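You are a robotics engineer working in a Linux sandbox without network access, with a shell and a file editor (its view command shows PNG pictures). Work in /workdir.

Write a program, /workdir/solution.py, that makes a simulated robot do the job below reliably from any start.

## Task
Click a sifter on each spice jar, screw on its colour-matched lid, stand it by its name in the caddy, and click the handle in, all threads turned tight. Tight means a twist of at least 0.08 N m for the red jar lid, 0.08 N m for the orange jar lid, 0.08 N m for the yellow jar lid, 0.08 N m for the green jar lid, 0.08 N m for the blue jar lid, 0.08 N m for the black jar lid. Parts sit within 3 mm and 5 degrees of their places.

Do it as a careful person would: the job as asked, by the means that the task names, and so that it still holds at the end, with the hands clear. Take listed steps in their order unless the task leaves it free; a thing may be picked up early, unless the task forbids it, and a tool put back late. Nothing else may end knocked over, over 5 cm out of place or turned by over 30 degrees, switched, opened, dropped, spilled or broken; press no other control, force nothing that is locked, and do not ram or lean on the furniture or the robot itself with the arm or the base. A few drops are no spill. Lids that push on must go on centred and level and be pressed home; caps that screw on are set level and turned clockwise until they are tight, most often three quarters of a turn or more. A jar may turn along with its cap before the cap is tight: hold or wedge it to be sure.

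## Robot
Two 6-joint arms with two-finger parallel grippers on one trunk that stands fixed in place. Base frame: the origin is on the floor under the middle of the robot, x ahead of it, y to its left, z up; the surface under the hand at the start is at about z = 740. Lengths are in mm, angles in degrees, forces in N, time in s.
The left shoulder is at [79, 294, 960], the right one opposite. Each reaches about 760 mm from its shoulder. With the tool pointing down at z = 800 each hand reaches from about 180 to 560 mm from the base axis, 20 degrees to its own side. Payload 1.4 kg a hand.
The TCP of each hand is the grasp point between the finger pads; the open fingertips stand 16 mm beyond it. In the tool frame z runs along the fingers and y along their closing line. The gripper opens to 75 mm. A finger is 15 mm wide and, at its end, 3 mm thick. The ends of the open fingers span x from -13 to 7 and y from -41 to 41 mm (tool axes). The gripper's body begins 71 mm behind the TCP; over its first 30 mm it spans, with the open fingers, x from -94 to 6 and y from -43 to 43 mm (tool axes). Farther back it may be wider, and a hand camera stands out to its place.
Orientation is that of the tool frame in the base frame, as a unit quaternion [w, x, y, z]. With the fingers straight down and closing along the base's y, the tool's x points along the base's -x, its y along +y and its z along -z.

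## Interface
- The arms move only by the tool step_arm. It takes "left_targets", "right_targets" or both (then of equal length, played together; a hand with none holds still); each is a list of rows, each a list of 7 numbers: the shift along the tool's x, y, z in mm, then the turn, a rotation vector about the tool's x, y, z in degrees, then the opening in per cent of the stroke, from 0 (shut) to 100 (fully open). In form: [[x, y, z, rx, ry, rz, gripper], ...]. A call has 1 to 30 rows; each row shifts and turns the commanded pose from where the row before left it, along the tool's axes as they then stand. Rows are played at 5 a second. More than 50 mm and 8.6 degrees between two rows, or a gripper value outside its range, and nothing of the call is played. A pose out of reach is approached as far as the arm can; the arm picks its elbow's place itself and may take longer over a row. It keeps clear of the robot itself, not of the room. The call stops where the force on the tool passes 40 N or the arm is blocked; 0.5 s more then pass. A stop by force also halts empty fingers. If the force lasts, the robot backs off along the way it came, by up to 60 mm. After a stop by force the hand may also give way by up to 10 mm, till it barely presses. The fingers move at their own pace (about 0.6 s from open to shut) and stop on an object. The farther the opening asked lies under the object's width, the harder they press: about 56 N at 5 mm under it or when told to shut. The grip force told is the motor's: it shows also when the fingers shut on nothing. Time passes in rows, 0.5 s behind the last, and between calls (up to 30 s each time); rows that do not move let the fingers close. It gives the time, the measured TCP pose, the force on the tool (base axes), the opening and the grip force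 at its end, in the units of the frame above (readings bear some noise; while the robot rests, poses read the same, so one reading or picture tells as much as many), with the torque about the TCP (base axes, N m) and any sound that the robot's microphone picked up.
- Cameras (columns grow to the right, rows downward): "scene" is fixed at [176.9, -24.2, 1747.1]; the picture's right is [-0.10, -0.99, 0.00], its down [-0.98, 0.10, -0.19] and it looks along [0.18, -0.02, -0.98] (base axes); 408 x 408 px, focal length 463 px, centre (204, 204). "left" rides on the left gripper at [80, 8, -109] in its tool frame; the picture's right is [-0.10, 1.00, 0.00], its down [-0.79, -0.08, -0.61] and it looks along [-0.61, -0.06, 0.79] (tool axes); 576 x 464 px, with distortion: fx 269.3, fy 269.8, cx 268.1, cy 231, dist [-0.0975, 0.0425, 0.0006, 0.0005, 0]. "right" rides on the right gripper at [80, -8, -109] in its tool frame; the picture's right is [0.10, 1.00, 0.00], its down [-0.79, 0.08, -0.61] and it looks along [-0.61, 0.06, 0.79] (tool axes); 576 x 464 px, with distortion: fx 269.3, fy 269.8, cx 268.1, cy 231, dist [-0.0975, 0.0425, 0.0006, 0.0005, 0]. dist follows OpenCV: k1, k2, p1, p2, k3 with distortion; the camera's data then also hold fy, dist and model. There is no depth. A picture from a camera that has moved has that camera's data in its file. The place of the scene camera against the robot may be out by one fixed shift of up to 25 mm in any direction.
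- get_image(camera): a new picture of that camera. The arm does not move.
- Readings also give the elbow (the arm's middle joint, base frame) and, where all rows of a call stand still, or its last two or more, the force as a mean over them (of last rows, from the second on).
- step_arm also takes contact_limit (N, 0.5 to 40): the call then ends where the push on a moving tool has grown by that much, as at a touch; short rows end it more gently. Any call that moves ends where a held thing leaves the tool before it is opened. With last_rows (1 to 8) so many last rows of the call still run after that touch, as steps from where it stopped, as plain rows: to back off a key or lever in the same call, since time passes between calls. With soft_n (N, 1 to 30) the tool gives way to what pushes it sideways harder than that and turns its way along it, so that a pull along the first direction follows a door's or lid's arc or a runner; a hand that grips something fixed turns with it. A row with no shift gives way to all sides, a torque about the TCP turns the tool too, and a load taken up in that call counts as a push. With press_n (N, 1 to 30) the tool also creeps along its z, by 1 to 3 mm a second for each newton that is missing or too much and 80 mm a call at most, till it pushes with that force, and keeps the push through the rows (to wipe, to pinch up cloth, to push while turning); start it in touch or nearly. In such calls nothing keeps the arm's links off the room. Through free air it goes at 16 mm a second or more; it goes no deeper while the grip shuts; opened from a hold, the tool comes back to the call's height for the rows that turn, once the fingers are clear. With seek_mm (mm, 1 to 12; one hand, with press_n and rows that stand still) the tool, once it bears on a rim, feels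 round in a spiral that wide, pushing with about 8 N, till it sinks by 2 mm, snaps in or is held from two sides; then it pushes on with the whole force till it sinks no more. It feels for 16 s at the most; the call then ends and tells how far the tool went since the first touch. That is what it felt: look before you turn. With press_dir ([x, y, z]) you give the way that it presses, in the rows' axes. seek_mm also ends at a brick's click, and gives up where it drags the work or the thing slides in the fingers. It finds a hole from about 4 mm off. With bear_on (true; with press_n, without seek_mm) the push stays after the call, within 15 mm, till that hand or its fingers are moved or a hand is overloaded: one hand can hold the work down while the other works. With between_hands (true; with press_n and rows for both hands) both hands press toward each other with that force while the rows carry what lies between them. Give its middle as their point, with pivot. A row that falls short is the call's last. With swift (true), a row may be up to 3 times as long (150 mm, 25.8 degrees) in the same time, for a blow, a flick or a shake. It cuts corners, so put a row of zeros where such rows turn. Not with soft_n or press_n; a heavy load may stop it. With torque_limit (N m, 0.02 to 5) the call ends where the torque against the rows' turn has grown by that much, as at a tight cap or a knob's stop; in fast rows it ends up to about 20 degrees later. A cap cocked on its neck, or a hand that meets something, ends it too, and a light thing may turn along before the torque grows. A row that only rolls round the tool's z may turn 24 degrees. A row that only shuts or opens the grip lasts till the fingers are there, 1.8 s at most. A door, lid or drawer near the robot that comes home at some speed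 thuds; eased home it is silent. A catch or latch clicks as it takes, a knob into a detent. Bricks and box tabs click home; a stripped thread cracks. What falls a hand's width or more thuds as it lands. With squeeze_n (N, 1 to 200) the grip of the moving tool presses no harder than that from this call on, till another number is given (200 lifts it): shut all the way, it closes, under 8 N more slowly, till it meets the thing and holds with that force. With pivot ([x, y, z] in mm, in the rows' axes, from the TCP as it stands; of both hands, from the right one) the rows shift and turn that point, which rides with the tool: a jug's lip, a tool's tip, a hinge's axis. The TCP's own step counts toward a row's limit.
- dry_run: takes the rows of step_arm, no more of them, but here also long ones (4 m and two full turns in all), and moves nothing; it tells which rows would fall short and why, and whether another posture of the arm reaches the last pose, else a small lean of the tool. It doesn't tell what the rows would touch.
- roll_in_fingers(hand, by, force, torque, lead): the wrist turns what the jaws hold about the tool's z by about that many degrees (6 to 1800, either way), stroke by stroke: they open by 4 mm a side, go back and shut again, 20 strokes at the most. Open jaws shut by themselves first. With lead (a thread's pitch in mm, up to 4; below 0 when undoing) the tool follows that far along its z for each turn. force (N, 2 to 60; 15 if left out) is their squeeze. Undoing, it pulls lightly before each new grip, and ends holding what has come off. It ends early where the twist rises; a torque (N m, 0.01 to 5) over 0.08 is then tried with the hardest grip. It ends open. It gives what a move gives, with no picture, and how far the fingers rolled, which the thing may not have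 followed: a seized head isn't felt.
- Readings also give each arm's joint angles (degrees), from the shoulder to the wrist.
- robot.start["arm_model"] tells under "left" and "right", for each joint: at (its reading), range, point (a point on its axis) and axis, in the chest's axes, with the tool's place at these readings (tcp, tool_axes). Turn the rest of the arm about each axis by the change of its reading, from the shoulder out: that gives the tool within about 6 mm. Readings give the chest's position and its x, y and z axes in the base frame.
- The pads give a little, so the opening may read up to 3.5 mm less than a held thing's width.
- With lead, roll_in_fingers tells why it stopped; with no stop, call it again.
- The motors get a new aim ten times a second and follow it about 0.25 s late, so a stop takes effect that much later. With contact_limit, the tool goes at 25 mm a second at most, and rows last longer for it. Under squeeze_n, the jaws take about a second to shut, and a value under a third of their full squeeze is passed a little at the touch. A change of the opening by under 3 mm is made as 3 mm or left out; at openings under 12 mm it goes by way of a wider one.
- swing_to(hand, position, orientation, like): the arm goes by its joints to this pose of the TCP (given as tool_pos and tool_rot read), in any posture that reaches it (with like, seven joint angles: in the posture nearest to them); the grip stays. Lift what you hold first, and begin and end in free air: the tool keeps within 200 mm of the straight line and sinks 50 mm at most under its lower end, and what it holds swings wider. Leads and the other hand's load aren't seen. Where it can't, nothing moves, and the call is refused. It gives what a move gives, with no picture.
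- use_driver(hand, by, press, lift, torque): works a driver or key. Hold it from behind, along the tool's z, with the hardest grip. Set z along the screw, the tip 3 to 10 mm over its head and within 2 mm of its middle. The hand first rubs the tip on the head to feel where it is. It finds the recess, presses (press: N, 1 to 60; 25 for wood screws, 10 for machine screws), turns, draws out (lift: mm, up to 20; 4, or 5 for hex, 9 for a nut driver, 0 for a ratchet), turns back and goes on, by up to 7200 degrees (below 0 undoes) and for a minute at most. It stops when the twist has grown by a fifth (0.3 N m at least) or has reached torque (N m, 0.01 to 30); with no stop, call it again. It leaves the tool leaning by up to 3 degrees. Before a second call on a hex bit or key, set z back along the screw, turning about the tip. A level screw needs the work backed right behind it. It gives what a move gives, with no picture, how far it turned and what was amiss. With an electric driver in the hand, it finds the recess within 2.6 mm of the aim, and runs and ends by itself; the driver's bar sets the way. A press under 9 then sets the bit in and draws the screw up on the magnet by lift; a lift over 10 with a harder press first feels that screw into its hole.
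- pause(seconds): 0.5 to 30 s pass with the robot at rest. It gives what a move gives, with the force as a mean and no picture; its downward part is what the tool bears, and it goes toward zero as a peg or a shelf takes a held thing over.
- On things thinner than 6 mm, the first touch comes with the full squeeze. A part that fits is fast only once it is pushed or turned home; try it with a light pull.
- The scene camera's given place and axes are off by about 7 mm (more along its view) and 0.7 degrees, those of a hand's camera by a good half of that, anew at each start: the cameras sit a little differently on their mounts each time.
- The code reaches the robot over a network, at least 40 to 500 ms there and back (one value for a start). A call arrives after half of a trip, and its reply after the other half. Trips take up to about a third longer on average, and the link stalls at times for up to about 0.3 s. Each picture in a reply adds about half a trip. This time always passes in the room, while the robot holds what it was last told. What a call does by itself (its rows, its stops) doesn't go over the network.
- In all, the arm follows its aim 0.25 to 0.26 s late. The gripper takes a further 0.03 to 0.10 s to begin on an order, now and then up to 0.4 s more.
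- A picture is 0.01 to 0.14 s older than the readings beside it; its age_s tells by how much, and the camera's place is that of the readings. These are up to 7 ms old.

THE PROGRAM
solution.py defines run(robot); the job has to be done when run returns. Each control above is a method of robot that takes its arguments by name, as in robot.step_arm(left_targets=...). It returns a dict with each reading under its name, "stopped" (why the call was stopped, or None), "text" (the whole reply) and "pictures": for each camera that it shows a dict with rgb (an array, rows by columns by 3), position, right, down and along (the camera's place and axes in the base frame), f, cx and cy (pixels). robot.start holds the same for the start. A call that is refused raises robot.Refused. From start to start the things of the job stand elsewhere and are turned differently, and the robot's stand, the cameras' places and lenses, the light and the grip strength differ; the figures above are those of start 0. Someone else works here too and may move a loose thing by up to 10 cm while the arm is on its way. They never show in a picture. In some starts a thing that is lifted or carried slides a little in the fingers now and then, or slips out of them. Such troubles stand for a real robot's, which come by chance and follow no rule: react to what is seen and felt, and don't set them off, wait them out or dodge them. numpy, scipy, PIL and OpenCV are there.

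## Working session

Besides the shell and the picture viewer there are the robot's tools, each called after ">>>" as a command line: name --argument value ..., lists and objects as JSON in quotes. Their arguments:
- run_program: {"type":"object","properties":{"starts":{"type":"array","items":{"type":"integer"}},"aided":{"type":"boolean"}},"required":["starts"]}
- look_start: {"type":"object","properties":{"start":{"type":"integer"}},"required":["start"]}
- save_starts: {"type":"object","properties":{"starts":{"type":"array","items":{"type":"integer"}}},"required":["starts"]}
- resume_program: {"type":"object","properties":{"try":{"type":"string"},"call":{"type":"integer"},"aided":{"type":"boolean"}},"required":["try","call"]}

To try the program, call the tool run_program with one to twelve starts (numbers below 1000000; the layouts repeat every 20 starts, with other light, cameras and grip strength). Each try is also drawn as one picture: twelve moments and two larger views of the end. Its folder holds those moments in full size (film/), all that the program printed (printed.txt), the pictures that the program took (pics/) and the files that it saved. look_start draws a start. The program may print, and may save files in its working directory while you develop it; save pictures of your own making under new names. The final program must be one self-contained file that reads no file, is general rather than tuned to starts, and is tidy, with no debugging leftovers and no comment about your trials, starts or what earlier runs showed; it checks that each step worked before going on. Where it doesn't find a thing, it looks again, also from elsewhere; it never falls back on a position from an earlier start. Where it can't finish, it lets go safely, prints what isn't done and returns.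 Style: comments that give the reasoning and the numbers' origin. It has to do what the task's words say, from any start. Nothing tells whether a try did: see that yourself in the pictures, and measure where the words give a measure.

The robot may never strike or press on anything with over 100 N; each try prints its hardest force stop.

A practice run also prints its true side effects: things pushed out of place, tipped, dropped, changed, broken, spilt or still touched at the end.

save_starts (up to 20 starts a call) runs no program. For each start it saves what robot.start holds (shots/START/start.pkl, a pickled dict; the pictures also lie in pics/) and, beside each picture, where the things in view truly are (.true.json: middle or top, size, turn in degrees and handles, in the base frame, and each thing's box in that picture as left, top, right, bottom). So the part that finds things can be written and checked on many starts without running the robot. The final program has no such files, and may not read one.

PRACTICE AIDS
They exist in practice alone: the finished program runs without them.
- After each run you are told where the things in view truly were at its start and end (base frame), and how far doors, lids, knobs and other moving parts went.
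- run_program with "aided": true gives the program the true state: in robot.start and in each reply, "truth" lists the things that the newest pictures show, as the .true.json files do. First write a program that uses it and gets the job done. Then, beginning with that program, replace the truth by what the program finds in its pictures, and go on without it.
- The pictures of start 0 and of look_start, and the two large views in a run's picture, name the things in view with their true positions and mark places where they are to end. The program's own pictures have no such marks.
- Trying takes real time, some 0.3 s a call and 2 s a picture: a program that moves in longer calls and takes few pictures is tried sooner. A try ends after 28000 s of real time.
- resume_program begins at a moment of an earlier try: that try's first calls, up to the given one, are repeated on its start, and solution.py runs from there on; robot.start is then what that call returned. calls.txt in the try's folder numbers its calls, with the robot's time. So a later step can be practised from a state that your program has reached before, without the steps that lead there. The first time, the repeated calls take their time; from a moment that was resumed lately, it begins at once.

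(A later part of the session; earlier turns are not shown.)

```bash
cd /workdir && cat src/g_plan.py
```

```text
# --------------------------------------------------------------------------
# Planning: which arm holds a thing how, and by which way it goes
# --------------------------------------------------------------------------

PITCHES = (0, 10, 20, 28, 35, 40, 45, 50, -12)      # forward for reach, back to lift the camera over the plate
# For a fallen jar, pitches go by its axis. At these, the hand clears the table both when the jar lies
# and when it stands; at the others it can only be laid elsewhere.
RIGHTING = (50, 55, 60, -40, -45, -50)
LAYING = (*range(70, 141, 10), *range(-70, -131, -10))
SLACK = 3.5                             # degrees kept from any joint's limit when planning
SPARE = 15.0                            # the fingers open this much wider than what they take
TURN_OPENING = 62.0
CROSSING = TABLE + CAPPED_H + 25        # hand and load travel over the jars, in case one has been moved
HANDLE_SEATS = [frame(UP * HANDLE_FLOOR, [0, 0, turn]) for turn in (0, 180)]    # it fits either way round
NOWHERE = np.array([5000.0, 0.0, TABLE])

Attempt = collections.namedtuple("Attempt", "kind arm pose")


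def width_of(thing):
    return 2 * {"sifter": SIFTER_R, "lid": LID_R, "jar": LID_R, "handle": GRIP_R}[thing.kind]


def bite_height(thing, pitch):
    if thing.kind == "sifter":
        # As deep as the fingertips' lower corner allows, with 1.4 mm left over the table.
        return 1.4 + 8.1 * np.cos(np.radians(pitch)) + 5.4 * abs(np.sin(np.radians(pitch)))
    if thing.kind == "lid":
        return 13.0 + max(pitch, 0) / 25
    return CAPPED_H - 10 if thing.fast else 48.0       # an open jar by its body, above its weight


def headroom(thing, pitch=0):
    """How far the hand has to rise to be well clear of a thing that it has let go."""
    return 32 + (LID_R if thing.fallen else height_of(thing) - bite_height(thing, pitch))


def grasp(thing, base, heading, pitch):
    """The tool's pose that holds a round thing whose underside is at base."""
    grip = pointing(UP * bite_height(thing, pitch), heading, pitch) @ frame(-BITE)
    return shifted(frame(turn=thing.pose()[:3, :3]) @ FALLEN @ grip if thing.fallen else grip, base)


def comfort(arm, pose, hull, obstacles, robot_parts=None):
    """How good a pose is to work in, with 35 mm of straight lift from it; None if it won't do.
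    For a hard push, give the robot's parts: the controller keeps even the aim clear of them."""
    free = min(arm.slack_at(pose), arm.slack_at(raised(pose, 35)))
    clear = obstacles.clearance(pose, hull) if free >= SLACK else -1
    if clear < 0 or robot_parts and robot_parts.distances(carry(arm.pushing_aim(pose, 30), hull)).min() < 5:
        return None
    return min(free, 14) / 14 + min(clear, 10) / 6 - abs(arm.chain.polar(pose)[3]) / 250


def headings(arm, base):
    return bearing(base - arm.chain.foot) + np.arange(-110, 111, 10)


def headings_from_above(pitch):
    """Round a fallen jar's axis; more than 16 degrees off, the lower finger would meet the table."""
    return 180 * (pitch < 0) + np.arange(-16, 17, 8)


class Planner(Room):
    def holds(self, thing, base, grips=None, onto=None):
        """For each grip (arm, pitch) that can hold the thing at base, or press it onto a jar there: its merit
        and best heading. A round thing may be taken at one heading and set down at another, but at one pitch."""
        obstacles, robot_parts = self.obstacles(thing, onto), onto and self.obstacles(*self.things)
        hull, found = hand_points(width_of(thing) + SPARE), {}
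        pitches = RIGHTING + LAYING if thing.fallen else PITCHES
        for arm, pitch in itertools.product(self.arms, pitches) if grips is None else grips:
            if apart(base, arm.chain.foot) > 540 + 4 * abs(pitch):
                continue
            options = []
            for heading in headings_from_above(pitch) if thing.fallen else headings(arm, base):
                pose = grasp(thing, base, heading, pitch)
                merit = comfort(arm, pose, hull, obstacles, robot_parts)
                if merit is not None:
                    options.append((merit - abs(pitch) / 90 - self.mishaps(thing, arm, pose), heading))
            if options:
                found[arm, pitch] = max(options)
        return found

    def mishaps(self, thing, arm, pose):
        """What has gone wrong in a pose speaks against it, and against those within 40 mm and degrees."""
        return sum(0.7 for failed in self.failed if (failed.kind, failed.arm) == (thing.kind, arm)
                   and np.linalg.norm(twist(failed.pose, pose)) < 40)

    def turning_range(self, arm, jar, base):
        """The widest run of headings through which the upright hand can turn a lid on this jar.
        Where this arm's work has failed three times, the jar had better go elsewhere."""
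        if sum(failed.arm is arm and apart(failed.pose, base) < 30 for failed in self.failed) >= 3:
            return None
        lid, hull = self.lid_of(jar), hand_points(TURN_OPENING)
        obstacles, robot_parts = self.obstacles(jar), self.obstacles(*self.things)
        best, run = [], []
        for heading in headings(arm, base)[1:-1]:
            pose = grasp(lid, base + UP * (CAPPED_H - LID_H), heading, 0)
            run = run + [heading] if comfort(arm, pose, hull, obstacles, robot_parts) is not None else []
            best = max(best, run, key=len)
        return (best[0], best[-1]) if len(best) > 12 else None

    def spots(self, thing, gap):
        """Free places for a thing, every 12 mm, and how far each is from the nearest other thing."""
        places = GRID[::4, ::4][self.bare[::4, ::4]]
        gaps = np.min([gap_to(t, places) for t in self.known if t is not thing and t.holder is None], 0)
        gaps -= width_of(thing) / 2
        return np.c_[places, np.full(len(places), TABLE)][gaps > gap], gaps[gaps > gap]

    @contextlib.contextmanager
    def supposing(self, thing, place, yaw=None):
        """Plan as if a thing stood at place, or, with a yaw, lay there."""
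        before = thing.rough, thing.holder, thing.fallen
        thing.rough = nudged(frame(place, [0, 0, yaw or 0]), -self.belief.mean[thing.index])
        thing.holder, thing.fallen = None, yaw is not None
        yield
        thing.rough, thing.holder, thing.fallen = before

    def loose(self):
        return [t for t in self.known if t.holder is None and not t.fallen and t.kind in ("sifter", "lid", "jar")]

    def ease(self, thing, grips):
        """How well a thing can be taken where it stands; a jar's lid also needs room to be turned."""
        merit = max([-1.5] + [merit for merit, _ in self.holds(thing, thing.at, grips).values()])
        if thing.kind == "jar":
            return merit / 3 + 3 * (thing.fast or self.turnable(thing))
        return merit

    def turnable(self, jar):
        return any(self.turning_range(arm, jar, jar.at) for arm in self.arms)

    def best_spot(self, thing, gap, liking, judge):
        """The free place that judge rates best and that least hinders the work on its neighbours,
        out of the likeliest hundred that lie apart."""
        unhindered = {}

        def hindrance(place):
            total = 0.0
            for other in self.loose():
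                # The hand stands out 115 mm from what it holds.
                if other is not thing and apart(other.at, place) < 115 + 2 * LID_R:
                    if other not in unhindered:
                        with self.supposing(thing, NOWHERE):
                            grips = foremost(self.holds(other, other.at))
                            unhindered[other] = grips, self.ease(other, grips)
                    with self.supposing(thing, place):
                        total += unhindered[other][1] - self.ease(other, unhindered[other][0])
            return total

        places, gaps = self.spots(thing, gap)
        likings = np.minimum(gaps, 50) / 40 + liking(places)
        tried, found, harmless = [], [], 0
        for i in np.argsort(-likings):
            if harmless == 5 or len(tried) == 100:
                break
            if all(apart(places[i], other) > 25 for other in tried):
                tried.append(places[i])
                merit = judge(places[i])
                if merit is not None:
                    harm = hindrance(places[i])
                    found.append((merit + likings[i] - 2 * harm, i))
                    harmless += harm < 0.7
        return places[max(found)[1]] if found else None

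    def halfway(self, thing, here, there):
        """A place to which a thing can be taken with a grip of here, to go on with one of there."""
        def judge(place):
            middle = self.holds(thing, place, dict.fromkeys(foremost(here) + foremost(there)))
            legs = shared(here, middle), shared(middle, there)
            return None if None in legs else legs[0][0] + legs[1][0]

        def liking(places):
            beyond = [np.min([np.maximum(distances(places, arm.chain.foot) - 400 - 4 * pitch, 0)
                              for arm, pitch in foremost(grips)], 0) for grips in (here, there)]
            return -sum(beyond) / 60 - np.maximum(290 - places[:, 0], 0) / 60 - distances(places, thing.at) / 800

        return self.best_spot(thing, 12, liking, judge) if here and there else None

    def bench(self, jar, here):
        """A place to which a jar can be taken and at which a lid can be turned on it, best by the
        arm that can also fetch that lid."""
        lid = self.lid_of(jar)
        fetchers = [arm for arm in self.arms if lid in self.known and self.holds(lid, lid.at, [(arm, 0)])]
        others = [other for other in self.jars if other is not jar and other in self.known]

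        def judge(place):
            ranges = {arm: self.turning_range(arm, jar, place) for arm in self.arms}
            merits = [(span[1] - span[0]) / 100 + (arm in fetchers) for arm, span in ranges.items() if span]
            leg = merits and shared(here, self.holds(jar, place, list(here)))
            return leg[0] + max(merits) if leg else None

        def liking(places):
            beyond = {arm: np.maximum(distances(places, arm.chain.foot) - 410, 0) / 25 for arm in self.arms}
            crowding = sum(np.maximum(95 - distances(places, other.at), 0) for other in others) / 15
            return (np.max([(arm in fetchers) / 2 - beyond[arm] for arm in self.arms], 0) - crowding
                    - np.maximum(265 - places[:, 0], 0) / 25 - distances(places, jar.at) / 500)

        return self.best_spot(jar, 22, liking, judge) if here else None

    def bed(self, jar, here):
        """How to lay a fallen jar so that it can be stood up: the grip, and the tool's pose at the new place."""
        def best_lie(place):
            options = []
            for yaw in range(0, 360, 30):
                with self.supposing(jar, place, yaw):
                    leg = shared(here, self.holds(jar, place, foremost(here)))
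                    onward = leg and self.holds(jar, place, itertools.product(self.arms, RIGHTING))
                    if onward:
                        merit, arm, pitch, taking, laying = leg
                        options.append((merit + max(onward.values())[0] + len(onward) / 6,
                                        arm, pitch, taking, grasp(jar, place, laying, pitch)))
            return max(options, key=lambda option: option[0], default=[None])

        def liking(places):
            return -distances(places, jar.at) / 400 - np.abs(places[:, 0] - 380) / 150

        place = self.best_spot(jar, 40, liking, lambda place: best_lie(place)[0]) if here else None
        return None if place is None else best_lie(place)[1:]

    def handle_grasps(self, arm):
        """Ways for this arm to take the handle where it is and hold it in the caddy, either way round:
        merit, the tool's pose in the handle's frame, and the handle's in the caddy's. The bar is round,
        so the fingers may come from any side as long as they close across it."""
        handle, found = self.handle, []
        hull, obstacles, source = hand_points(width_of(handle) + 2 * SPARE), self.obstacles(handle), handle.pose()
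        seats = [handle.rough] if handle.holder is self.caddy else HANDLE_SEATS
        for azimuth, tilt, sign in itertools.product(range(0, 360, 8), range(0, 61, 6), (1, -1)):
            fingers = level(azimuth, np.sin(np.radians(tilt))) - UP * np.cos(np.radians(tilt))
            across = sign * np.cross([1, 0, 0], fingers) / np.hypot(*fingers[1:])
            grip = frame(UP * GRIP_Z, np.c_[np.cross(across, fingers), across, fingers]) @ frame(-BITE)
            taking = comfort(arm, source @ grip, hull, obstacles)
            for seat in seats if taking is not None else ():
                pose = self.caddy.pose() @ seat @ grip
                setting = comfort(arm, pose, hull, obstacles)
                if setting is None or handle.holder is self.stand and arm.slack_at(raised(pose, CAPPED_H + 15)) < SLACK:
                    continue
                # The camera should have both legs' ends well in its picture, and the soft wrist
                # should bear little of the push (its lever in m).
                ends = carry(inverse(grip @ arm.camera_mount), [[-LEG_X, 0, 0], [LEG_X, 0, 0]])
                outside = np.maximum(np.abs(ends[:, :2] / ends[:, 2:]) - [0.8, 0.7], 0).max()
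                lever = np.abs(arm.chain.torques(arm.chain.solve(pose), UP, self.caddy.at)[3:]).max()
                merit = (taking + setting - tilt / 100 - 4 * outside * (handle.holder is self.stand) - 20 * lever
                         - self.mishaps(handle, arm, source @ grip) - self.mishaps(handle, arm, pose))
                found.append((merit, grip, seat))
        return found

    def viewpoints(self, place):
        """Poses, from three sides, in which a hand's camera has a place in view ahead of the fingers."""
        obstacles = self.obstacles()
        arms = sorted(self.arms, key=lambda arm: apart(place, arm.chain.foot))
        for aside in (0, 60, -60):
            for arm, pitch in itertools.product(arms, (0, 15, 30, 45)):
                heading = bearing(place[:2] - arm.chain.foot[:2]) + aside
                pose = self.lookout(arm, pointing([*place[:2], TABLE + 40], heading, pitch) @ frame(UP * -150))
                if arm.slack_at(pose) >= SLACK and obstacles.clearance(pose, hull_of(arm)) > 10:
                    yield arm, pose
                    break

    def lookout(self, arm, pose):
        """The pose drawn back along the fingers till all is over the jars' height, and moved out till the
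        plate hides nothing below it; the pose itself if that takes under 20 mm or can't be done."""
        hull, obstacles = hull_of(arm), self.obstacles()
        back = max(CROSSING + 5 - carry(pose, hull)[:, 2].min(), 0) / -pose[2, 2]
        view, below = pose @ frame(UP * -back), np.array([pose[0, 3] - 20, pose[1, 3], TABLE])
        while behind_plate((view @ arm.camera_mount)[:3, 3], below) and view[0, 3] < 290:
            view = shifted(view, [10, 0, 0])
        for rise in range(0, 100, 20) if np.linalg.norm(twist(pose, view)) > 20 else ():
            higher = arm.reachable(raised(view, rise))
            if higher is not None and obstacles.clearance(higher, hull) > 7:
                return higher
        return pose

    def route(self, arm, goal):
        """Poses to goal: up, across and down; lower than CROSSING only where the arm can't go so high."""
        start, hull, obstacles = arm.pose(), hull_of(arm), self.obstacles()
        ends = np.array([arm.chain.polar(start), arm.chain.polar(goal)])

        def leg(first, last):
            way = twist(arm.chain.unpolar(first), arm.chain.unpolar(last))
            rows = max(np.linalg.norm(way[:3]) / (28 if arm.held else 36),
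                       np.abs(last - first + [0, 0, 0, last[1] - first[1], 0, 0])[[1, 3, 4, 5]].max() / 6.5)
            return [arm.reachable(arm.chain.unpolar(first + (last - first) * share))
                    for share in eased(rows)] if rows > 0.05 else []

        lowest = CROSSING - min((hull @ pose[2, :3]).min() for pose in (start, goal))
        for height in [*np.arange(lowest, 1070, 20), *np.arange(lowest - 20, TABLE, -20)]:
            tops = ends.copy()
            tops[:, 2] = np.maximum(tops[:, 2], height)
            across = leg(*tops)
            if all(pose is not None and obstacles.clearance(pose, hull) > 7 for pose in across):
                poses = leg(ends[0], tops[0]) + across + leg(tops[1], ends[1])
                if all(pose is not None for pose in poses):
                    return poses
        raise Setback(f"no clear way for the {arm.hand} arm")


def foremost(grips):
    """The two best grips of each arm."""
    ranked = sorted(grips, key=lambda grip: -grips[grip][0])
    return [grip for hand in SIDE for grip in [g for g in ranked if g[0].hand == hand][:2]]


def shared(here, there):
    """The best grip that serves at both places: merit, arm, pitch and the two headings."""
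    options = [(here[grip][0] + there[grip][0], *grip, here[grip][1], there[grip][1])
               for grip in here if grip in there]
    return max(options, key=lambda option: option[0], default=None)
```

```bash
cd /workdir && sed -n 1,320p src/h_job.py
```

```text
# --------------------------------------------------------------------------
# Skills
# --------------------------------------------------------------------------

SQUEEZE = {"sifter": 45, "lid": 56, "jar": 56, "handle": 56}        # N; the pads pass on 0.8 of it as a push
WEIGHT = {"sifter": 0.0, "lid": 0.1, "jar": 1.2, "handle": 0.6}     # N, by how far each pulls the hand down
PULSE = np.array([0.3, 0.55, 0.8, 1, 1, 1, 0.7, 0.4, 0.15, 0])      # a push, row by row
TIGHT = 0.09        # N m over the free running twist; 0.08 are asked for


class Hands(Planner):
    def park(self, arm):
        """Out to the side, where it is clear of the other arm and of the scene camera's view."""
        if not arm.parked:
            side = SIDE[arm.hand]
            arm.glide(self.route(arm, pointing([200, 480 * side, 1000], 50 * side)))
            arm.parked = True

    def travel(self, arm, goal):
        self.park(arm.other)
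        arm.parked = False
        arm.glide(self.route(arm, goal))

    def overview(self):
        for arm in self.arms:
            self.park(arm)
        return self.look_from_above()

    def expect(self, arm, thing, may_be_hidden=False):
        """Look, and make sure that this thing, and what the hand holds, are where they should be."""
        if arm.held and not arm.still_holds():
            raise Setback(f"the {arm.held} slipped out")
        before = thing.at
        survey = self.look(arm)
        if arm.held and not survey.sees(arm.held):
            raise Setback(f"the {arm.held} doesn't lie in the fingers as it should")
        if thing in self.missed or not (may_be_hidden or survey.sees(thing)):
            self.missed.add(thing)
            raise Setback(f"the {thing} isn't to be seen in its place")
        if apart(thing.at, before) > 12:
            raise Setback(f"the {thing} has been moved")

    def approach(self, arm, thing, goal, offset):
        """Stop at offset from the pose that goal gives, with a look before the way down: the thing
        that the hand is going to, or one near it, may have been moved in the meantime."""
        self.attempt = Attempt((arm.held or thing).kind, arm, goal())
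        hover = shifted(goal(), offset)
        lookout = self.lookout(arm, hover)
        self.travel(arm, lookout)
        self.expect(arm, thing)
        self.check_room(arm, thing, goal())
        if lookout is not hover:
            self.travel(arm, shifted(goal(), offset))
            self.expect(arm, thing, may_be_hidden=True)
            self.check_room(arm, thing, goal())

    def check_room(self, arm, thing, pose):
        for other in self.missed:
            if apart(other.at, pose) < 200:
                raise Setback(f"the {other} is gone from its place, and may be in the way")
        if self.obstacles(thing).clearance(pose, hand_points(max(arm.width, arm.opening * STROKE / 100))) < -4:
            raise Setback(f"something is in the way of the {arm.hand} hand")

    def aimed(self, arm, base, heading):
        """The tool's pose, at this heading, that has the held thing upright with its underside at base."""
        local = arm.held.local()
        axis = local[:3, 2]
        pose = pointing([0, 0, 0], heading, np.degrees(np.arctan2(-axis[0], -axis[2])))
        pose = frame(turn=np.degrees(np.cross(pose[:3, :3] @ axis, UP))) @ pose
        return shifted(pose, base - (pose @ local)[:3, 3])

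    def clasp(self, arm, thing):
        """Shut the fingers on a thing and note how it lies between them."""
        arm.grip(0, squeeze_n=SQUEEZE[thing.kind])
        arm.send([], rest=2)
        if abs(arm.width - (width_of(thing) - 1.5)) > 3:      # the pads give by 1.5 mm
            raise Setback(f"the fingers shut to {arm.width:.0f} mm on the {thing}")
        local = inverse(arm.pose()) @ thing.pose() @ (FALLEN if thing.fallen else np.eye(4))
        # The pads centre it and square it up.
        if thing is self.handle:
            axis, bite = local[:3, 0], UP * GRIP_Z
        else:
            axis, bite = local[:3, 2], UP * bite_height(thing, 0)
        centred = carry(local, bite) * [1, 0, 1]
        local = frame(turn=rot(np.degrees(np.cross(axis, axis * [1, 0, 1]))) @ local[:3, :3])
        thing.put(shifted(local, centred - carry(local, bite)), [0.6, 0.3, 0.6, 0.1, 0.1, 0.1], arm)
        thing.may_turn([0, 1, 0], BITE, 0.4)
        thing.may_turn(local[:3, 0], BITE, 1.3 if thing is self.handle else 0.3)
        arm.take(thing, WEIGHT[thing.kind])
        arm.fumbles = 0

    def close_in(self, arm, thing, goal, offset, opening):
        """Put the open fingers round a thing, in the pose that goal gives."""
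        arm.open_to(opening)
        self.approach(arm, thing, goal, offset)
        arm.slide(goal(), mm=9)
        arm.settle(goal(), BITE, 1.0, tries=2)

    def pick(self, arm, thing, pitch, heading):
        self.close_in(arm, thing, lambda: grasp(thing, thing.at, heading, pitch),
                      UP * headroom(thing, pitch), width_of(thing) + SPARE)
        self.clasp(arm, thing)

    def let_go(self, arm, rise=42.0, spare=SPARE):
        """Open and leave: straight up, or back along the fingers from the handle's bar."""
        way, spare = (-arm.pose()[:3, 2], 2 * SPARE) if arm.held is self.handle else (UP, spare)
        with contextlib.suppress(Setback):
            arm.ease_off(arm.pose())
        arm.take(None, 0.0)
        arm.grip(arm.width + spare)
        away = arm.reachable(shifted(arm.pose(), way * rise))
        if away is not None:
            arm.slide(away, mm=12)

    def set_down(self, arm, place, heading):
        thing = arm.held
        self.approach(arm, thing, lambda: self.aimed(arm, place, heading), UP * 18)
        if any(gap_to(t, place) < width_of(thing) / 2 + 4 for t in self.known if t.holder is None):
            raise Setback(f"the place for setting the {thing} down is taken")
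        arm.slide(self.aimed(arm, place - UP * 2, heading), mm=3)
        thing.stand(*thing.at[:2])
        self.let_go(arm, headroom(thing))
        self.expect(arm, thing, may_be_hidden=True)

    def shift(self, thing, place, here):
        with self.supposing(thing, place):
            _, arm, pitch, taking, setting = shared(here, self.holds(thing, place, list(here)))
        self.pick(arm, thing, pitch, taking)
        self.set_down(arm, place, setting)

    def lay_down(self, arm, pose):
        """Let go in a pose that has the load on the table, from where it may roll or topple."""
        self.travel(arm, raised(pose, 18))
        arm.slide(raised(pose, -1), mm=3)
        self.note_fall(arm.held)
        self.let_go(arm, 55)

    def lay_anew(self, jar, arm, pitch, taking, pose):
        self.pick(arm, jar, pitch, taking)
        self.lay_down(arm, pose)

    def insert(self, arm, goal, seat, mouth, depth):
        """Lower the held thing into or over something. goal gives the tool's pose for a height of
        its underside; it has gone in once it sinks from mouth to depth under a light push."""
        push, within = (4.0, 2.0) if seat.kind == "jar" else (8.0, 3.0)     # N and mm; the rim is 7 mm up or more
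        arm.heard = ""
        for attempt in range(12):
            if attempt % 4 == 0:
                self.approach(arm, seat, lambda: goal(depth), UP * (mouth + 20 - depth))
            point = arm.held.local()[:3, 3]
            arm.slide(goal(mouth + 4), mm=5)
            self.expect(arm, seat, may_be_hidden=True)
            # If it keeps landing on the rim, the picture misleads: feel round it in a widening spiral.
            aside = level(137.5 * attempt, (1.2 if arm.held is self.handle else 0.8) * np.sqrt(max(attempt - 1, 0)))
            if arm.settle(shifted(goal(mouth + 3), aside), point, 0.6, tries=4) > 2.5:
                continue
            if arm.held is self.handle:     # only a tap at first: a hard landing would roll it between the pads
                arm.steer(shifted(goal(mouth - 9), aside), point, mm=1.5, rest=2)
                if arm.miss(goal(mouth - 9), point)[2] > 5.5:
                    continue
            arm.steer(shifted(goal(depth), aside), point, mm=1.5)
            if arm.miss(goal(depth), point)[2] < max(mouth - depth - 7, 7):
                arm.bear([goal(depth)] * 2, [push / 2, push], point, rest=1)
                if arm.miss(goal(depth), point)[2] < within + attempt / 6:
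                    return
                arm.take(arm.held, WEIGHT[arm.held.kind])
            self.belief.loosen(seat.index, Thing.ON_TABLE * 0.7)        # the touch may have shifted it
        raise Setback(f"the {arm.held} keeps landing on the rim of the {seat}")

    def press_home(self, arm, pose, forces):
        """Push harder and harder until something clicks. Each push rises and falls within one call,
        since the controller takes a hand that stays far short of its aim for blocked."""
        for force in forces:
            if not arm.has_clicked():
                with contextlib.suppress(Setback):
                    arm.bear([pose] * len(PULSE), force * PULSE, arm.held.local()[:3, 3])
        return arm.has_clicked()

    def click_sifter(self, sifter, jar, arm, pitch, taking, setting):
        def goal(height):
            return self.aimed(arm, jar.at + UP * height, setting)

        self.pick(arm, sifter, pitch, taking)
        self.insert(arm, goal, jar, JAR_H, SIFTER_RESTS)
        if not self.press_home(arm, goal(SIFTED_H - SIFTER_H), (22, 27, 32)):      # it takes about 18 N
            raise Setback(f"the sifter didn't click on the {jar}")
        self.sifters.remove(sifter)
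        jar.top = "sifter"
        self.belief.loosen(jar.index, Thing.ON_TABLE)
        self.let_go(arm, 35)
        self.expect(arm, jar)

    def put_lid_on(self, jar, arm, taking, span):
        def goal(height):
            return self.aimed(arm, jar.at + UP * height, span[1])

        self.pick(arm, self.lid_of(jar), 0, taking)
        self.insert(arm, goal, jar, SIFTED_H, LID_RESTS)
        self.lids.remove(arm.held)
        jar.top = "lid"
        self.turn_lid(arm, jar, span)

    def lid_grasp(self, jar, heading):
        return grasp(self.lid_of(jar), jar.at + UP * lid_height(jar.turned), heading, 0)

    def clasp_lid(self, arm, jar):
        self.lid_of(jar).put(frame(jar.at + UP * lid_height(jar.turned)), np.zeros(6))
        self.clasp(arm, self.lid_of(jar))

    def tighten(self, jar, arm, span):
        """Go on with a lid whose turning was broken off."""
        self.close_in(arm, jar, lambda: self.lid_grasp(jar, span[1]), UP * 42, TURN_OPENING)
        self.clasp_lid(arm, jar)
        self.turn_lid(arm, jar, span)

    def turn_lid(self, arm, jar, span):
        """Turn clockwise, in strokes, until the lid is on its seat and the twist has twice in a row been TIGHT
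        over what it is while the lid runs free. The hand bears down on the lid, which holds the jar by its friction
        on the table, with 4 to 7 mN m a newton: at 26 N, the jar turns along only once the lid is tight, and
        before its thread can strip."""
        lid, heading, free, twists = arm.held, span[1], [], []
        self.belief.loosen(jar.index, Thing.ON_TABLE)
        # The controller takes a hand that stays 115 mm short of its aim for blocked.
        hardest = 95 * 30 / np.linalg.norm(twist(arm.pose(), arm.pushing_aim(arm.pose(), 30))[:3])
        while not jar.fast:
            if heading < span[0] + 12:
                arm.ease_off(self.aimed(arm, lid.at, heading))
                self.wind_back(arm, jar, span)
                heading = span[1]
            running = jar.turned < 385      # the twist rises over the last 40 degrees before the seat
            step = min(67 if running else 20, heading - span[0])
            force = 10 if running else min(26 if jar.turned < 560 else 31, hardest)
            shares = np.linspace(0, 1, int(step / 7) + 3)[1:]
            poses = [self.aimed(arm, jar.at + UP * lid_height(jar.turned + turn), heading - turn)
                     for turn in step * shares]
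            arm.bear(poses, np.interp(shares, [0, 0.6], [-arm.lift, force]), lid.local()[:3, 3], rest=2)
            if not arm.still_holds():
                raise Setback(f"the fingers slipped off the {lid}")
            heading, jar.turned = heading - step, jar.turned + step
            (free if running else twists).append(arm.twist)
            if running and apart(lid.at, jar.at) > 7:
                raise Setback(f"the {jar} leans under the hand")
            if not running and apart(lid.at, jar.at) > 4:       # a jar that turns along also wanders
                jar.stand(*lid.at[:2])
            jar.fast = jar.turned > 450 and len(twists) > 1 and min(twists[-2:]) - np.median(free or [0.03]) > TIGHT
            if jar.turned > 900 and not jar.fast:       # twice the thread's length: turning on gains nothing
                self.doubts.append(f"the {lid} may not be tight, as its twist read only {max(twists):.2f} N m")
                jar.fast = True
        arm.ease_off(self.aimed(arm, lid.at, heading))
        jar.stand(*lid.at[:2])
        self.let_go(arm)
        self.expect(arm, jar)

    def wind_back(self, arm, jar, span):
        arm.take(None, 0.0)
        arm.grip(TURN_OPENING)
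        start = attitude(arm.pose())[0]
        sweep = (span[1] - start) % 360
        arm.glide([self.lid_grasp(jar, start + sweep * share) for share in eased(sweep / 7)])
        arm.settle(self.lid_grasp(jar, span[1]), BITE, 1.0, tries=2)
        self.clasp_lid(arm, jar)

    def stand_in_well(self, jar, arm, pitch, taking, setting):
        def goal(height):
            return self.aimed(arm, self.well(jar, height), setting)

        self.pick(arm, jar, pitch, taking)
        self.insert(arm, goal, self.caddy, CADDY_SIZE[2], WELL_FLOOR)
        jar.put(frame([*WELLS[jar.colour], WELL_FLOOR]), [0.5, 0.5, 0.5, 1, 1, 0.01], self.caddy)
        self.belief.loosen(self.caddy.index, Thing.ON_TABLE * 0.5)
        self.let_go(arm, spare=11)      # the next jar's lid is 20 mm away
        self.expect(arm, jar)

    def handle_pose(self, holder, seat, height):
        """The tool's pose that has the handle over this seat of its holder, its legs' ends at height."""
        return holder.pose() @ frame(UP * height, seat[:3, :3]) @ inverse(self.handle.local())

    def fit_handle(self, arm, grip, seat):
        handle, in_stand = self.handle, self.handle.holder is self.stand
        self.close_in(arm, handle, lambda: handle.pose() @ grip, -45 * (handle.pose() @ grip)[:3, 2],
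                      width_of(handle) + 2 * SPARE)
        self.clasp(arm, handle)
        arm.heard = ""
        if in_stand:
            arm.slide(raised(arm.pose(), STAND_SIZE[2] + 12), mm=5)
            self.insert_handle(arm, seat)
        self.click_handle(arm, seat)

    def insert_handle(self, arm, seat):
        self.insert(arm, lambda z: self.handle_pose(self.caddy, seat, z), self.caddy, CADDY_SIZE[2], HANDLE_RESTS)

    def click_handle(self, arm, seat):
        handle, home = self.handle, self.handle_pose(self.caddy, seat, HANDLE_FLOOR)
        handle.fast = self.press_home(arm, home, (20, 26, 32))      # it takes about 15 N
        handle.put(seat, [0.3, 0.3, 3, 0.5, 0.3, 0.3], self.caddy)
        self.let_go(arm)
        self.expect(arm, handle)
        if not handle.fast:
            raise Setback("the handle didn't click in")

    def unload(self, arm):
        """Free a hand after a setback: its load goes onto a free place nearby."""
        thing = arm.held
        arm.fumbles += 1
        if arm.fumbles > 4:
            self.lay_aside(arm)
        elif thing is self.handle:
            self.unload_handle(arm)
        else:
            pitch = attitude(self.aimed(arm, thing.at, 0))[1]
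            here = {(arm, pitch): (0, 0)}
            place = self.halfway(thing, here, here)
            if place is None:
                raise Setback(f"there is no room to set the {thing} down")
            self.set_down(arm, place, self.holds(thing, place, here)[arm, pitch][1])

    def unload_handle(self, arm):
        """The stand's holes are no easier to hit than the caddy's, so the caddy gets two more tries."""
```

```bash
cd /workdir && sed -n 320,606p src/h_job.py
```

```text
        """The stand's holes are no easier to hit than the caddy's, so the caddy gets two more tries."""
        hull, obstacles = hand_points(width_of(self.handle) + 2 * SPARE), self.obstacles()
        for seat in HANDLE_SEATS if arm.fumbles <= 2 and self.caddy_is_filled() else ():
            if comfort(arm, self.handle_pose(self.caddy, seat, HANDLE_FLOOR), hull, obstacles) is not None:
                self.insert_handle(arm, seat)
                self.click_handle(arm, seat)
                return
        seat = max(HANDLE_SEATS, key=lambda seat: arm.slack_at(self.handle_pose(self.stand, seat, STAND_FLOOR)))
        self.insert(arm, lambda z: self.handle_pose(self.stand, seat, z), self.stand, STAND_SIZE[2], STAND_FLOOR)
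        self.handle.put(frame(UP * STAND_FLOOR, seat[:3, :3]), LOOSE_IN_STAND, self.stand)
        self.let_go(arm)

    def lay_aside(self, arm):
        """The last resort: lower the load, as it hangs, onto the nearest free place."""
        thing, hull, obstacles = arm.held, hull_of(arm), self.obstacles()
        lowered = raised(arm.pose(), TABLE - carry(arm.pose(), hull)[:, 2].min())
        places, gaps = self.spots(thing, 15)
        for place in places[np.argsort(distances(places, thing.at) - 10 * np.minimum(gaps, 60))]:
            turned = frame(turn=[0, 0, bearing(place - arm.chain.foot) - bearing(thing.at - arm.chain.foot)])
            pose = frame(place) @ turned @ shifted(lowered, [*-thing.at[:2], -TABLE])
            if comfort(arm, raised(pose, 10), hull, obstacles) is not None:
                self.lay_down(arm, pose)
                return
        raise Setback(f"there is no room to lay the {thing} down")

    def carries(self, arm):
        return arm.held in self.things and arm.held.holder is arm

    def note_fall(self, thing):
        """Look for a fallen thing below the hand; the handle may have dropped back into its holes."""
        if thing is self.handle:
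            holder = min(self.stand, self.caddy, key=lambda holder: apart(holder.at, thing.at))
            thing.put(frame(UP * (STAND_FLOOR if holder is self.stand else HANDLE_RESTS)), LOOSE_IN_STAND, holder)
        else:
            thing.stand(*thing.at[:2])
        self.missed.add(thing)

    def unclasp(self):
        """Open the hands that have lost their load, or that hold something fixed."""
        for arm in self.arms:
            if self.carries(arm):
                if arm.still_holds():
                    arm.take(arm.held, WEIGHT[arm.held.kind])
                    continue
                self.note_fall(arm.held)
            if arm.held or arm.opening == 0:
                self.let_go(arm)


# --------------------------------------------------------------------------
# The job
# --------------------------------------------------------------------------

# Places (for the left arm; mirrored for the right), heading, pitch and lean from which a hand's camera
# looks the table over. They differ in every joint, which tells the joints' errors apart.
LOOKOUTS = (((310, 100, 955), -5, 5, 0), ((420, 110, 955), 5, 22, -10), ((330, 280, 940), 15, 10, 10),
            ((320, 30, 935), -70, 10, -12), ((340, 60, 935), 35, 15, 0))
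# Places whose surroundings together cover what the hands can reach.
DISTRICTS = np.array([(280, 0), (300, -250), (330, -480), (560, -400), (600, -130), (600, 200), (300, 280)], float)
MOST_STEPS, MOST_SETBACKS = 120, 30     # the job takes some 30 steps


class Job(Hands):
    def __init__(self, robot):
        super().__init__(robot)
        self.searches = 0

    def get_bearings(self):
        survey = self.overview()
        for arm in self.arms:
            side = SIDE[arm.hand]
            for (x, y, z), heading, pitch, lean in LOOKOUTS:
                self.travel(arm, pointing([x, y * side, z], heading * side, pitch, lean * side))
                self.look(arm)
        if not self.known:
            raise Setback("nothing of the job is to be seen")
        survey.view.pose = self.scene_camera(self.belief.mean)
        self.map_table(survey.view)

    def comb_table(self):
        """Look everywhere for what hasn't been found, each time from another side."""
        self.searches += 1
        self.overview()
        for place in DISTRICTS:
            views = list(self.viewpoints(place))
            if views and len(self.known) < len(self.things):
                arm, pose = views[self.searches % len(views)]
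                self.travel(arm, pose)
                self.look(arm)

    def find_missed(self):
        """Look for what isn't in its place: from above, then from close by and from several sides."""
        if self.missed:
            self.overview()
        for thing in [t for t in self.things if t in self.missed]:
            for arm, pose in self.viewpoints(thing.at) if thing in self.missed else ():
                if thing in self.missed:
                    self.travel(arm, pose)
                    self.look(arm)
            if thing in self.missed:
                print(f"The {thing} can't be found.")
                self.missed.discard(thing)
                # The handle is tall: keep clear of where it may still be.
                thing.put(thing.pose() if thing is self.handle else None, np.zeros(6))

    def keen(self, arm):
        """Changing arms takes time."""
        return 0.0 if arm.parked else 0.6

    def nearest_foot(self, point):
        return min(apart(point, arm.chain.foot) for arm in self.arms)

    def jars_at_hand(self):
        return [thing for thing in self.loose() if thing.kind == "jar"]

    def relays(self, thing, here, there):
        """No one grip serves at both ends: set the thing down in between."""
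        place = self.halfway(thing, here, there)
        if place is not None:
            yield lambda: self.shift(thing, place, here)

    def righting_steps(self):
        """A fallen jar is taken with the hand slanted toward its foot, so that a quarter turn stands it up.
        If it lies the wrong way round for that, it is first laid anew."""
        fallen = [jar for jar in self.jars if jar.fallen]
        for jar in fallen:
            here = self.holds(jar, jar.at)
            righting = {grip: here[grip] for grip in here if grip[1] in RIGHTING}
            with self.supposing(jar, jar.at):
                place = self.halfway(jar, righting, righting)
            if place is not None:
                yield lambda: self.shift(jar, place, righting)
            way = self.bed(jar, here)
            if way:
                yield lambda: self.lay_anew(jar, *way)
        yield from self.clearing_steps([(jar, jar.at) for jar in fallen])

    def bench_steps(self):
        """Lids are turned with the hand upright, which only reaches 46 cm: bring the jars within that."""
        for jar in sorted(self.jars_at_hand(), key=lambda jar: self.nearest_foot(jar.at)):
            if not jar.fast and not self.turnable(jar):
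                here = self.holds(jar, jar.at)
                place = self.bench(jar, here)
                if place is not None:
                    yield lambda: self.shift(jar, place, here)

    def sifter_steps(self):
        sifters = [thing for thing in self.loose() if thing.kind == "sifter"]
        jars = [jar for jar in self.jars_at_hand() if not jar.top]
        if not (sifters and jars):
            return
        heres = {sifter: self.holds(sifter, sifter.at) for sifter in sifters}
        theres = {jar: self.holds(sifters[0], jar.at + UP * SIFTER_RESTS, onto=jar) for jar in jars}
        ways = {sifter: [(shared(heres[sifter], theres[jar]), jar) for jar in jars
                         if shared(heres[sifter], theres[jar])] for sifter in sifters}
        # The sifter with the fewest jars open to it chooses first.
        for sifter in sorted(sifters, key=lambda s: (not ways[s], len(ways[s]), self.nearest_foot(s.at))):
            if ways[sifter]:
                way, jar = max(ways[sifter], key=lambda option: option[0][0] + self.keen(option[0][1]))
                yield lambda: self.click_sifter(sifter, jar, *way[1:])
            else:
                yield from self.relays(sifter, heres[sifter], max(theres.values(), key=len))

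    def lid_steps(self):
        options = []
        for jar in [jar for jar in self.jars_at_hand() if jar.top and not jar.fast]:
            lid, spans = self.lid_of(jar), {arm: self.turning_range(arm, jar, jar.at) for arm in self.arms}
            there = {(arm, 0): ((span[1] - span[0]) / 100, span) for arm, span in spans.items() if span}
            if jar.top == "lid" and there:
                arm = max(there, key=lambda grip: there[grip][0])[0]
                yield lambda: self.tighten(jar, arm, spans[arm])
            elif lid in self.loose():
                here = self.holds(lid, lid.at)
                way = shared(here, there)
                rank = way[0] / 10 + self.keen(way[1]) if way else max([self.keen(a) for a, _ in here] + [0])
                options.append((rank, lid, jar, way, here, there))
        for _, lid, jar, way, here, there in sorted(options, key=lambda option: -option[0]):
            if way:
                yield lambda: self.put_lid_on(jar, way[1], *way[3:])
            else:
                yield from self.relays(lid, here, there)

    def well_steps(self, jars):
        """Far wells first: reaching for them, the hand's camera passes low over the near ones."""
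        for jar in sorted(jars, key=lambda jar: -self.nearest_foot(self.well(jar)) - self.well(jar)[0] / 2):
            here, there = self.holds(jar, jar.at), self.holds(jar, self.well(jar))
            way = shared(here, there)
            if way:
                yield lambda: self.stand_in_well(jar, *way[1:])
            else:
                yield from self.relays(jar, here, there)

    def handle_steps(self):
        handle = self.handle
        if handle in self.known and handle.holder and not handle.fast and self.caddy_is_filled():
            options = [(merit, arm, grip, seat) for arm in self.arms for merit, grip, seat in self.handle_grasps(arm)]
            if options:
                yield lambda: self.fit_handle(*max(options, key=lambda option: option[0])[1:])

    def clearing_steps(self, needs):
        """Where the hand can't get to one of these things at its place, move away what is in its way."""
        for thing, base in needs:
            for other in [] if self.holds(thing, base) else self.loose():
                if other is thing or apart(other.at, base) > 200:
                    continue
                with self.supposing(other, NOWHERE):
                    grips = foremost(self.holds(thing, base))
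                here = self.holds(other, other.at)

                def judge(place):
                    leg = shared(here, self.holds(other, place, foremost(here)))
                    with self.supposing(other, place):
                        if leg and self.holds(thing, base, grips):
                            return leg[0] + 3 * (other.kind == "jar" and self.turnable(other))

                if grips and here:
                    place = self.best_spot(other, 15, lambda places: -distances(places, other.at) / 300, judge)
                    if place is not None:
                        yield lambda: self.shift(other, place, here)

    def steps(self):
        """All that can be done next, in the task's order. Only what can't be done at all is passed over."""
        def where(things):
            return [(thing, thing.at) for thing in things if thing in self.loose()]

        if not self.bare.any():
            yield self.get_bearings
        if len(self.known) < len(self.things) and self.searches < 3:
            yield self.comb_table
        yield from self.righting_steps()
        yield from self.bench_steps()
        yield from self.sifter_steps()
        yield from self.clearing_steps(where(self.sifters))
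        yield from self.lid_steps()
        yield from self.clearing_steps(where(self.lids + [jar for jar in self.jars if not jar.fast]))
        if self.caddy in self.known:
            capped = [jar for jar in self.jars_at_hand() if jar.fast]
            yield from self.well_steps(capped)
            yield from self.clearing_steps(where(capped) + [(jar, self.well(jar)) for jar in capped])
            yield from self.handle_steps()
        if not all(arm.parked for arm in self.arms):
            yield self.overview     # the hands end clear of the work, and all is checked once more

    def next_step(self):
        self.sort_colours()
        return next(self.steps(), None)

    def work(self):
        setbacks = 0
        for count in itertools.count():
            try:
                self.attempt = None
                self.unclasp()
                self.find_missed()
                for arm in self.arms:
                    if arm.held:
                        self.unload(arm)
                if count >= MOST_STEPS or setbacks >= MOST_SETBACKS:
                    for arm in self.arms:
                        self.park(arm)
                    break
                step = self.next_step()
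                if step is None:
                    break
                step()
            except (Setback, self.robot.Refused) as setback:
                print(f"Setback: {setback}.")
                setbacks += 1
                self.failed += [self.attempt] if self.attempt else []
                if setbacks > MOST_SETBACKS + 8:
                    break
        self.report()

    def report(self):
        undone = []
        for jar in self.jars:
            lacks = [words for words, done in (("sifter", jar.top), ("tight lid", jar.fast),
                                               ("place in the caddy", jar.holder is self.caddy)) if not done]
            undone += [f"the {jar} lacks its {', '.join(lacks)}"] if lacks else []
        undone += [] if self.handle.fast else ["the handle isn't clicked in"]
        undone += [f"the {arm.hand} hand still holds the {arm.held}" for arm in self.arms if arm.held]
        undone += self.doubts
        print("Not done: " + "; ".join(undone) + "." if undone else "The job is done.")


def run(robot):
    Job(robot).work()
```

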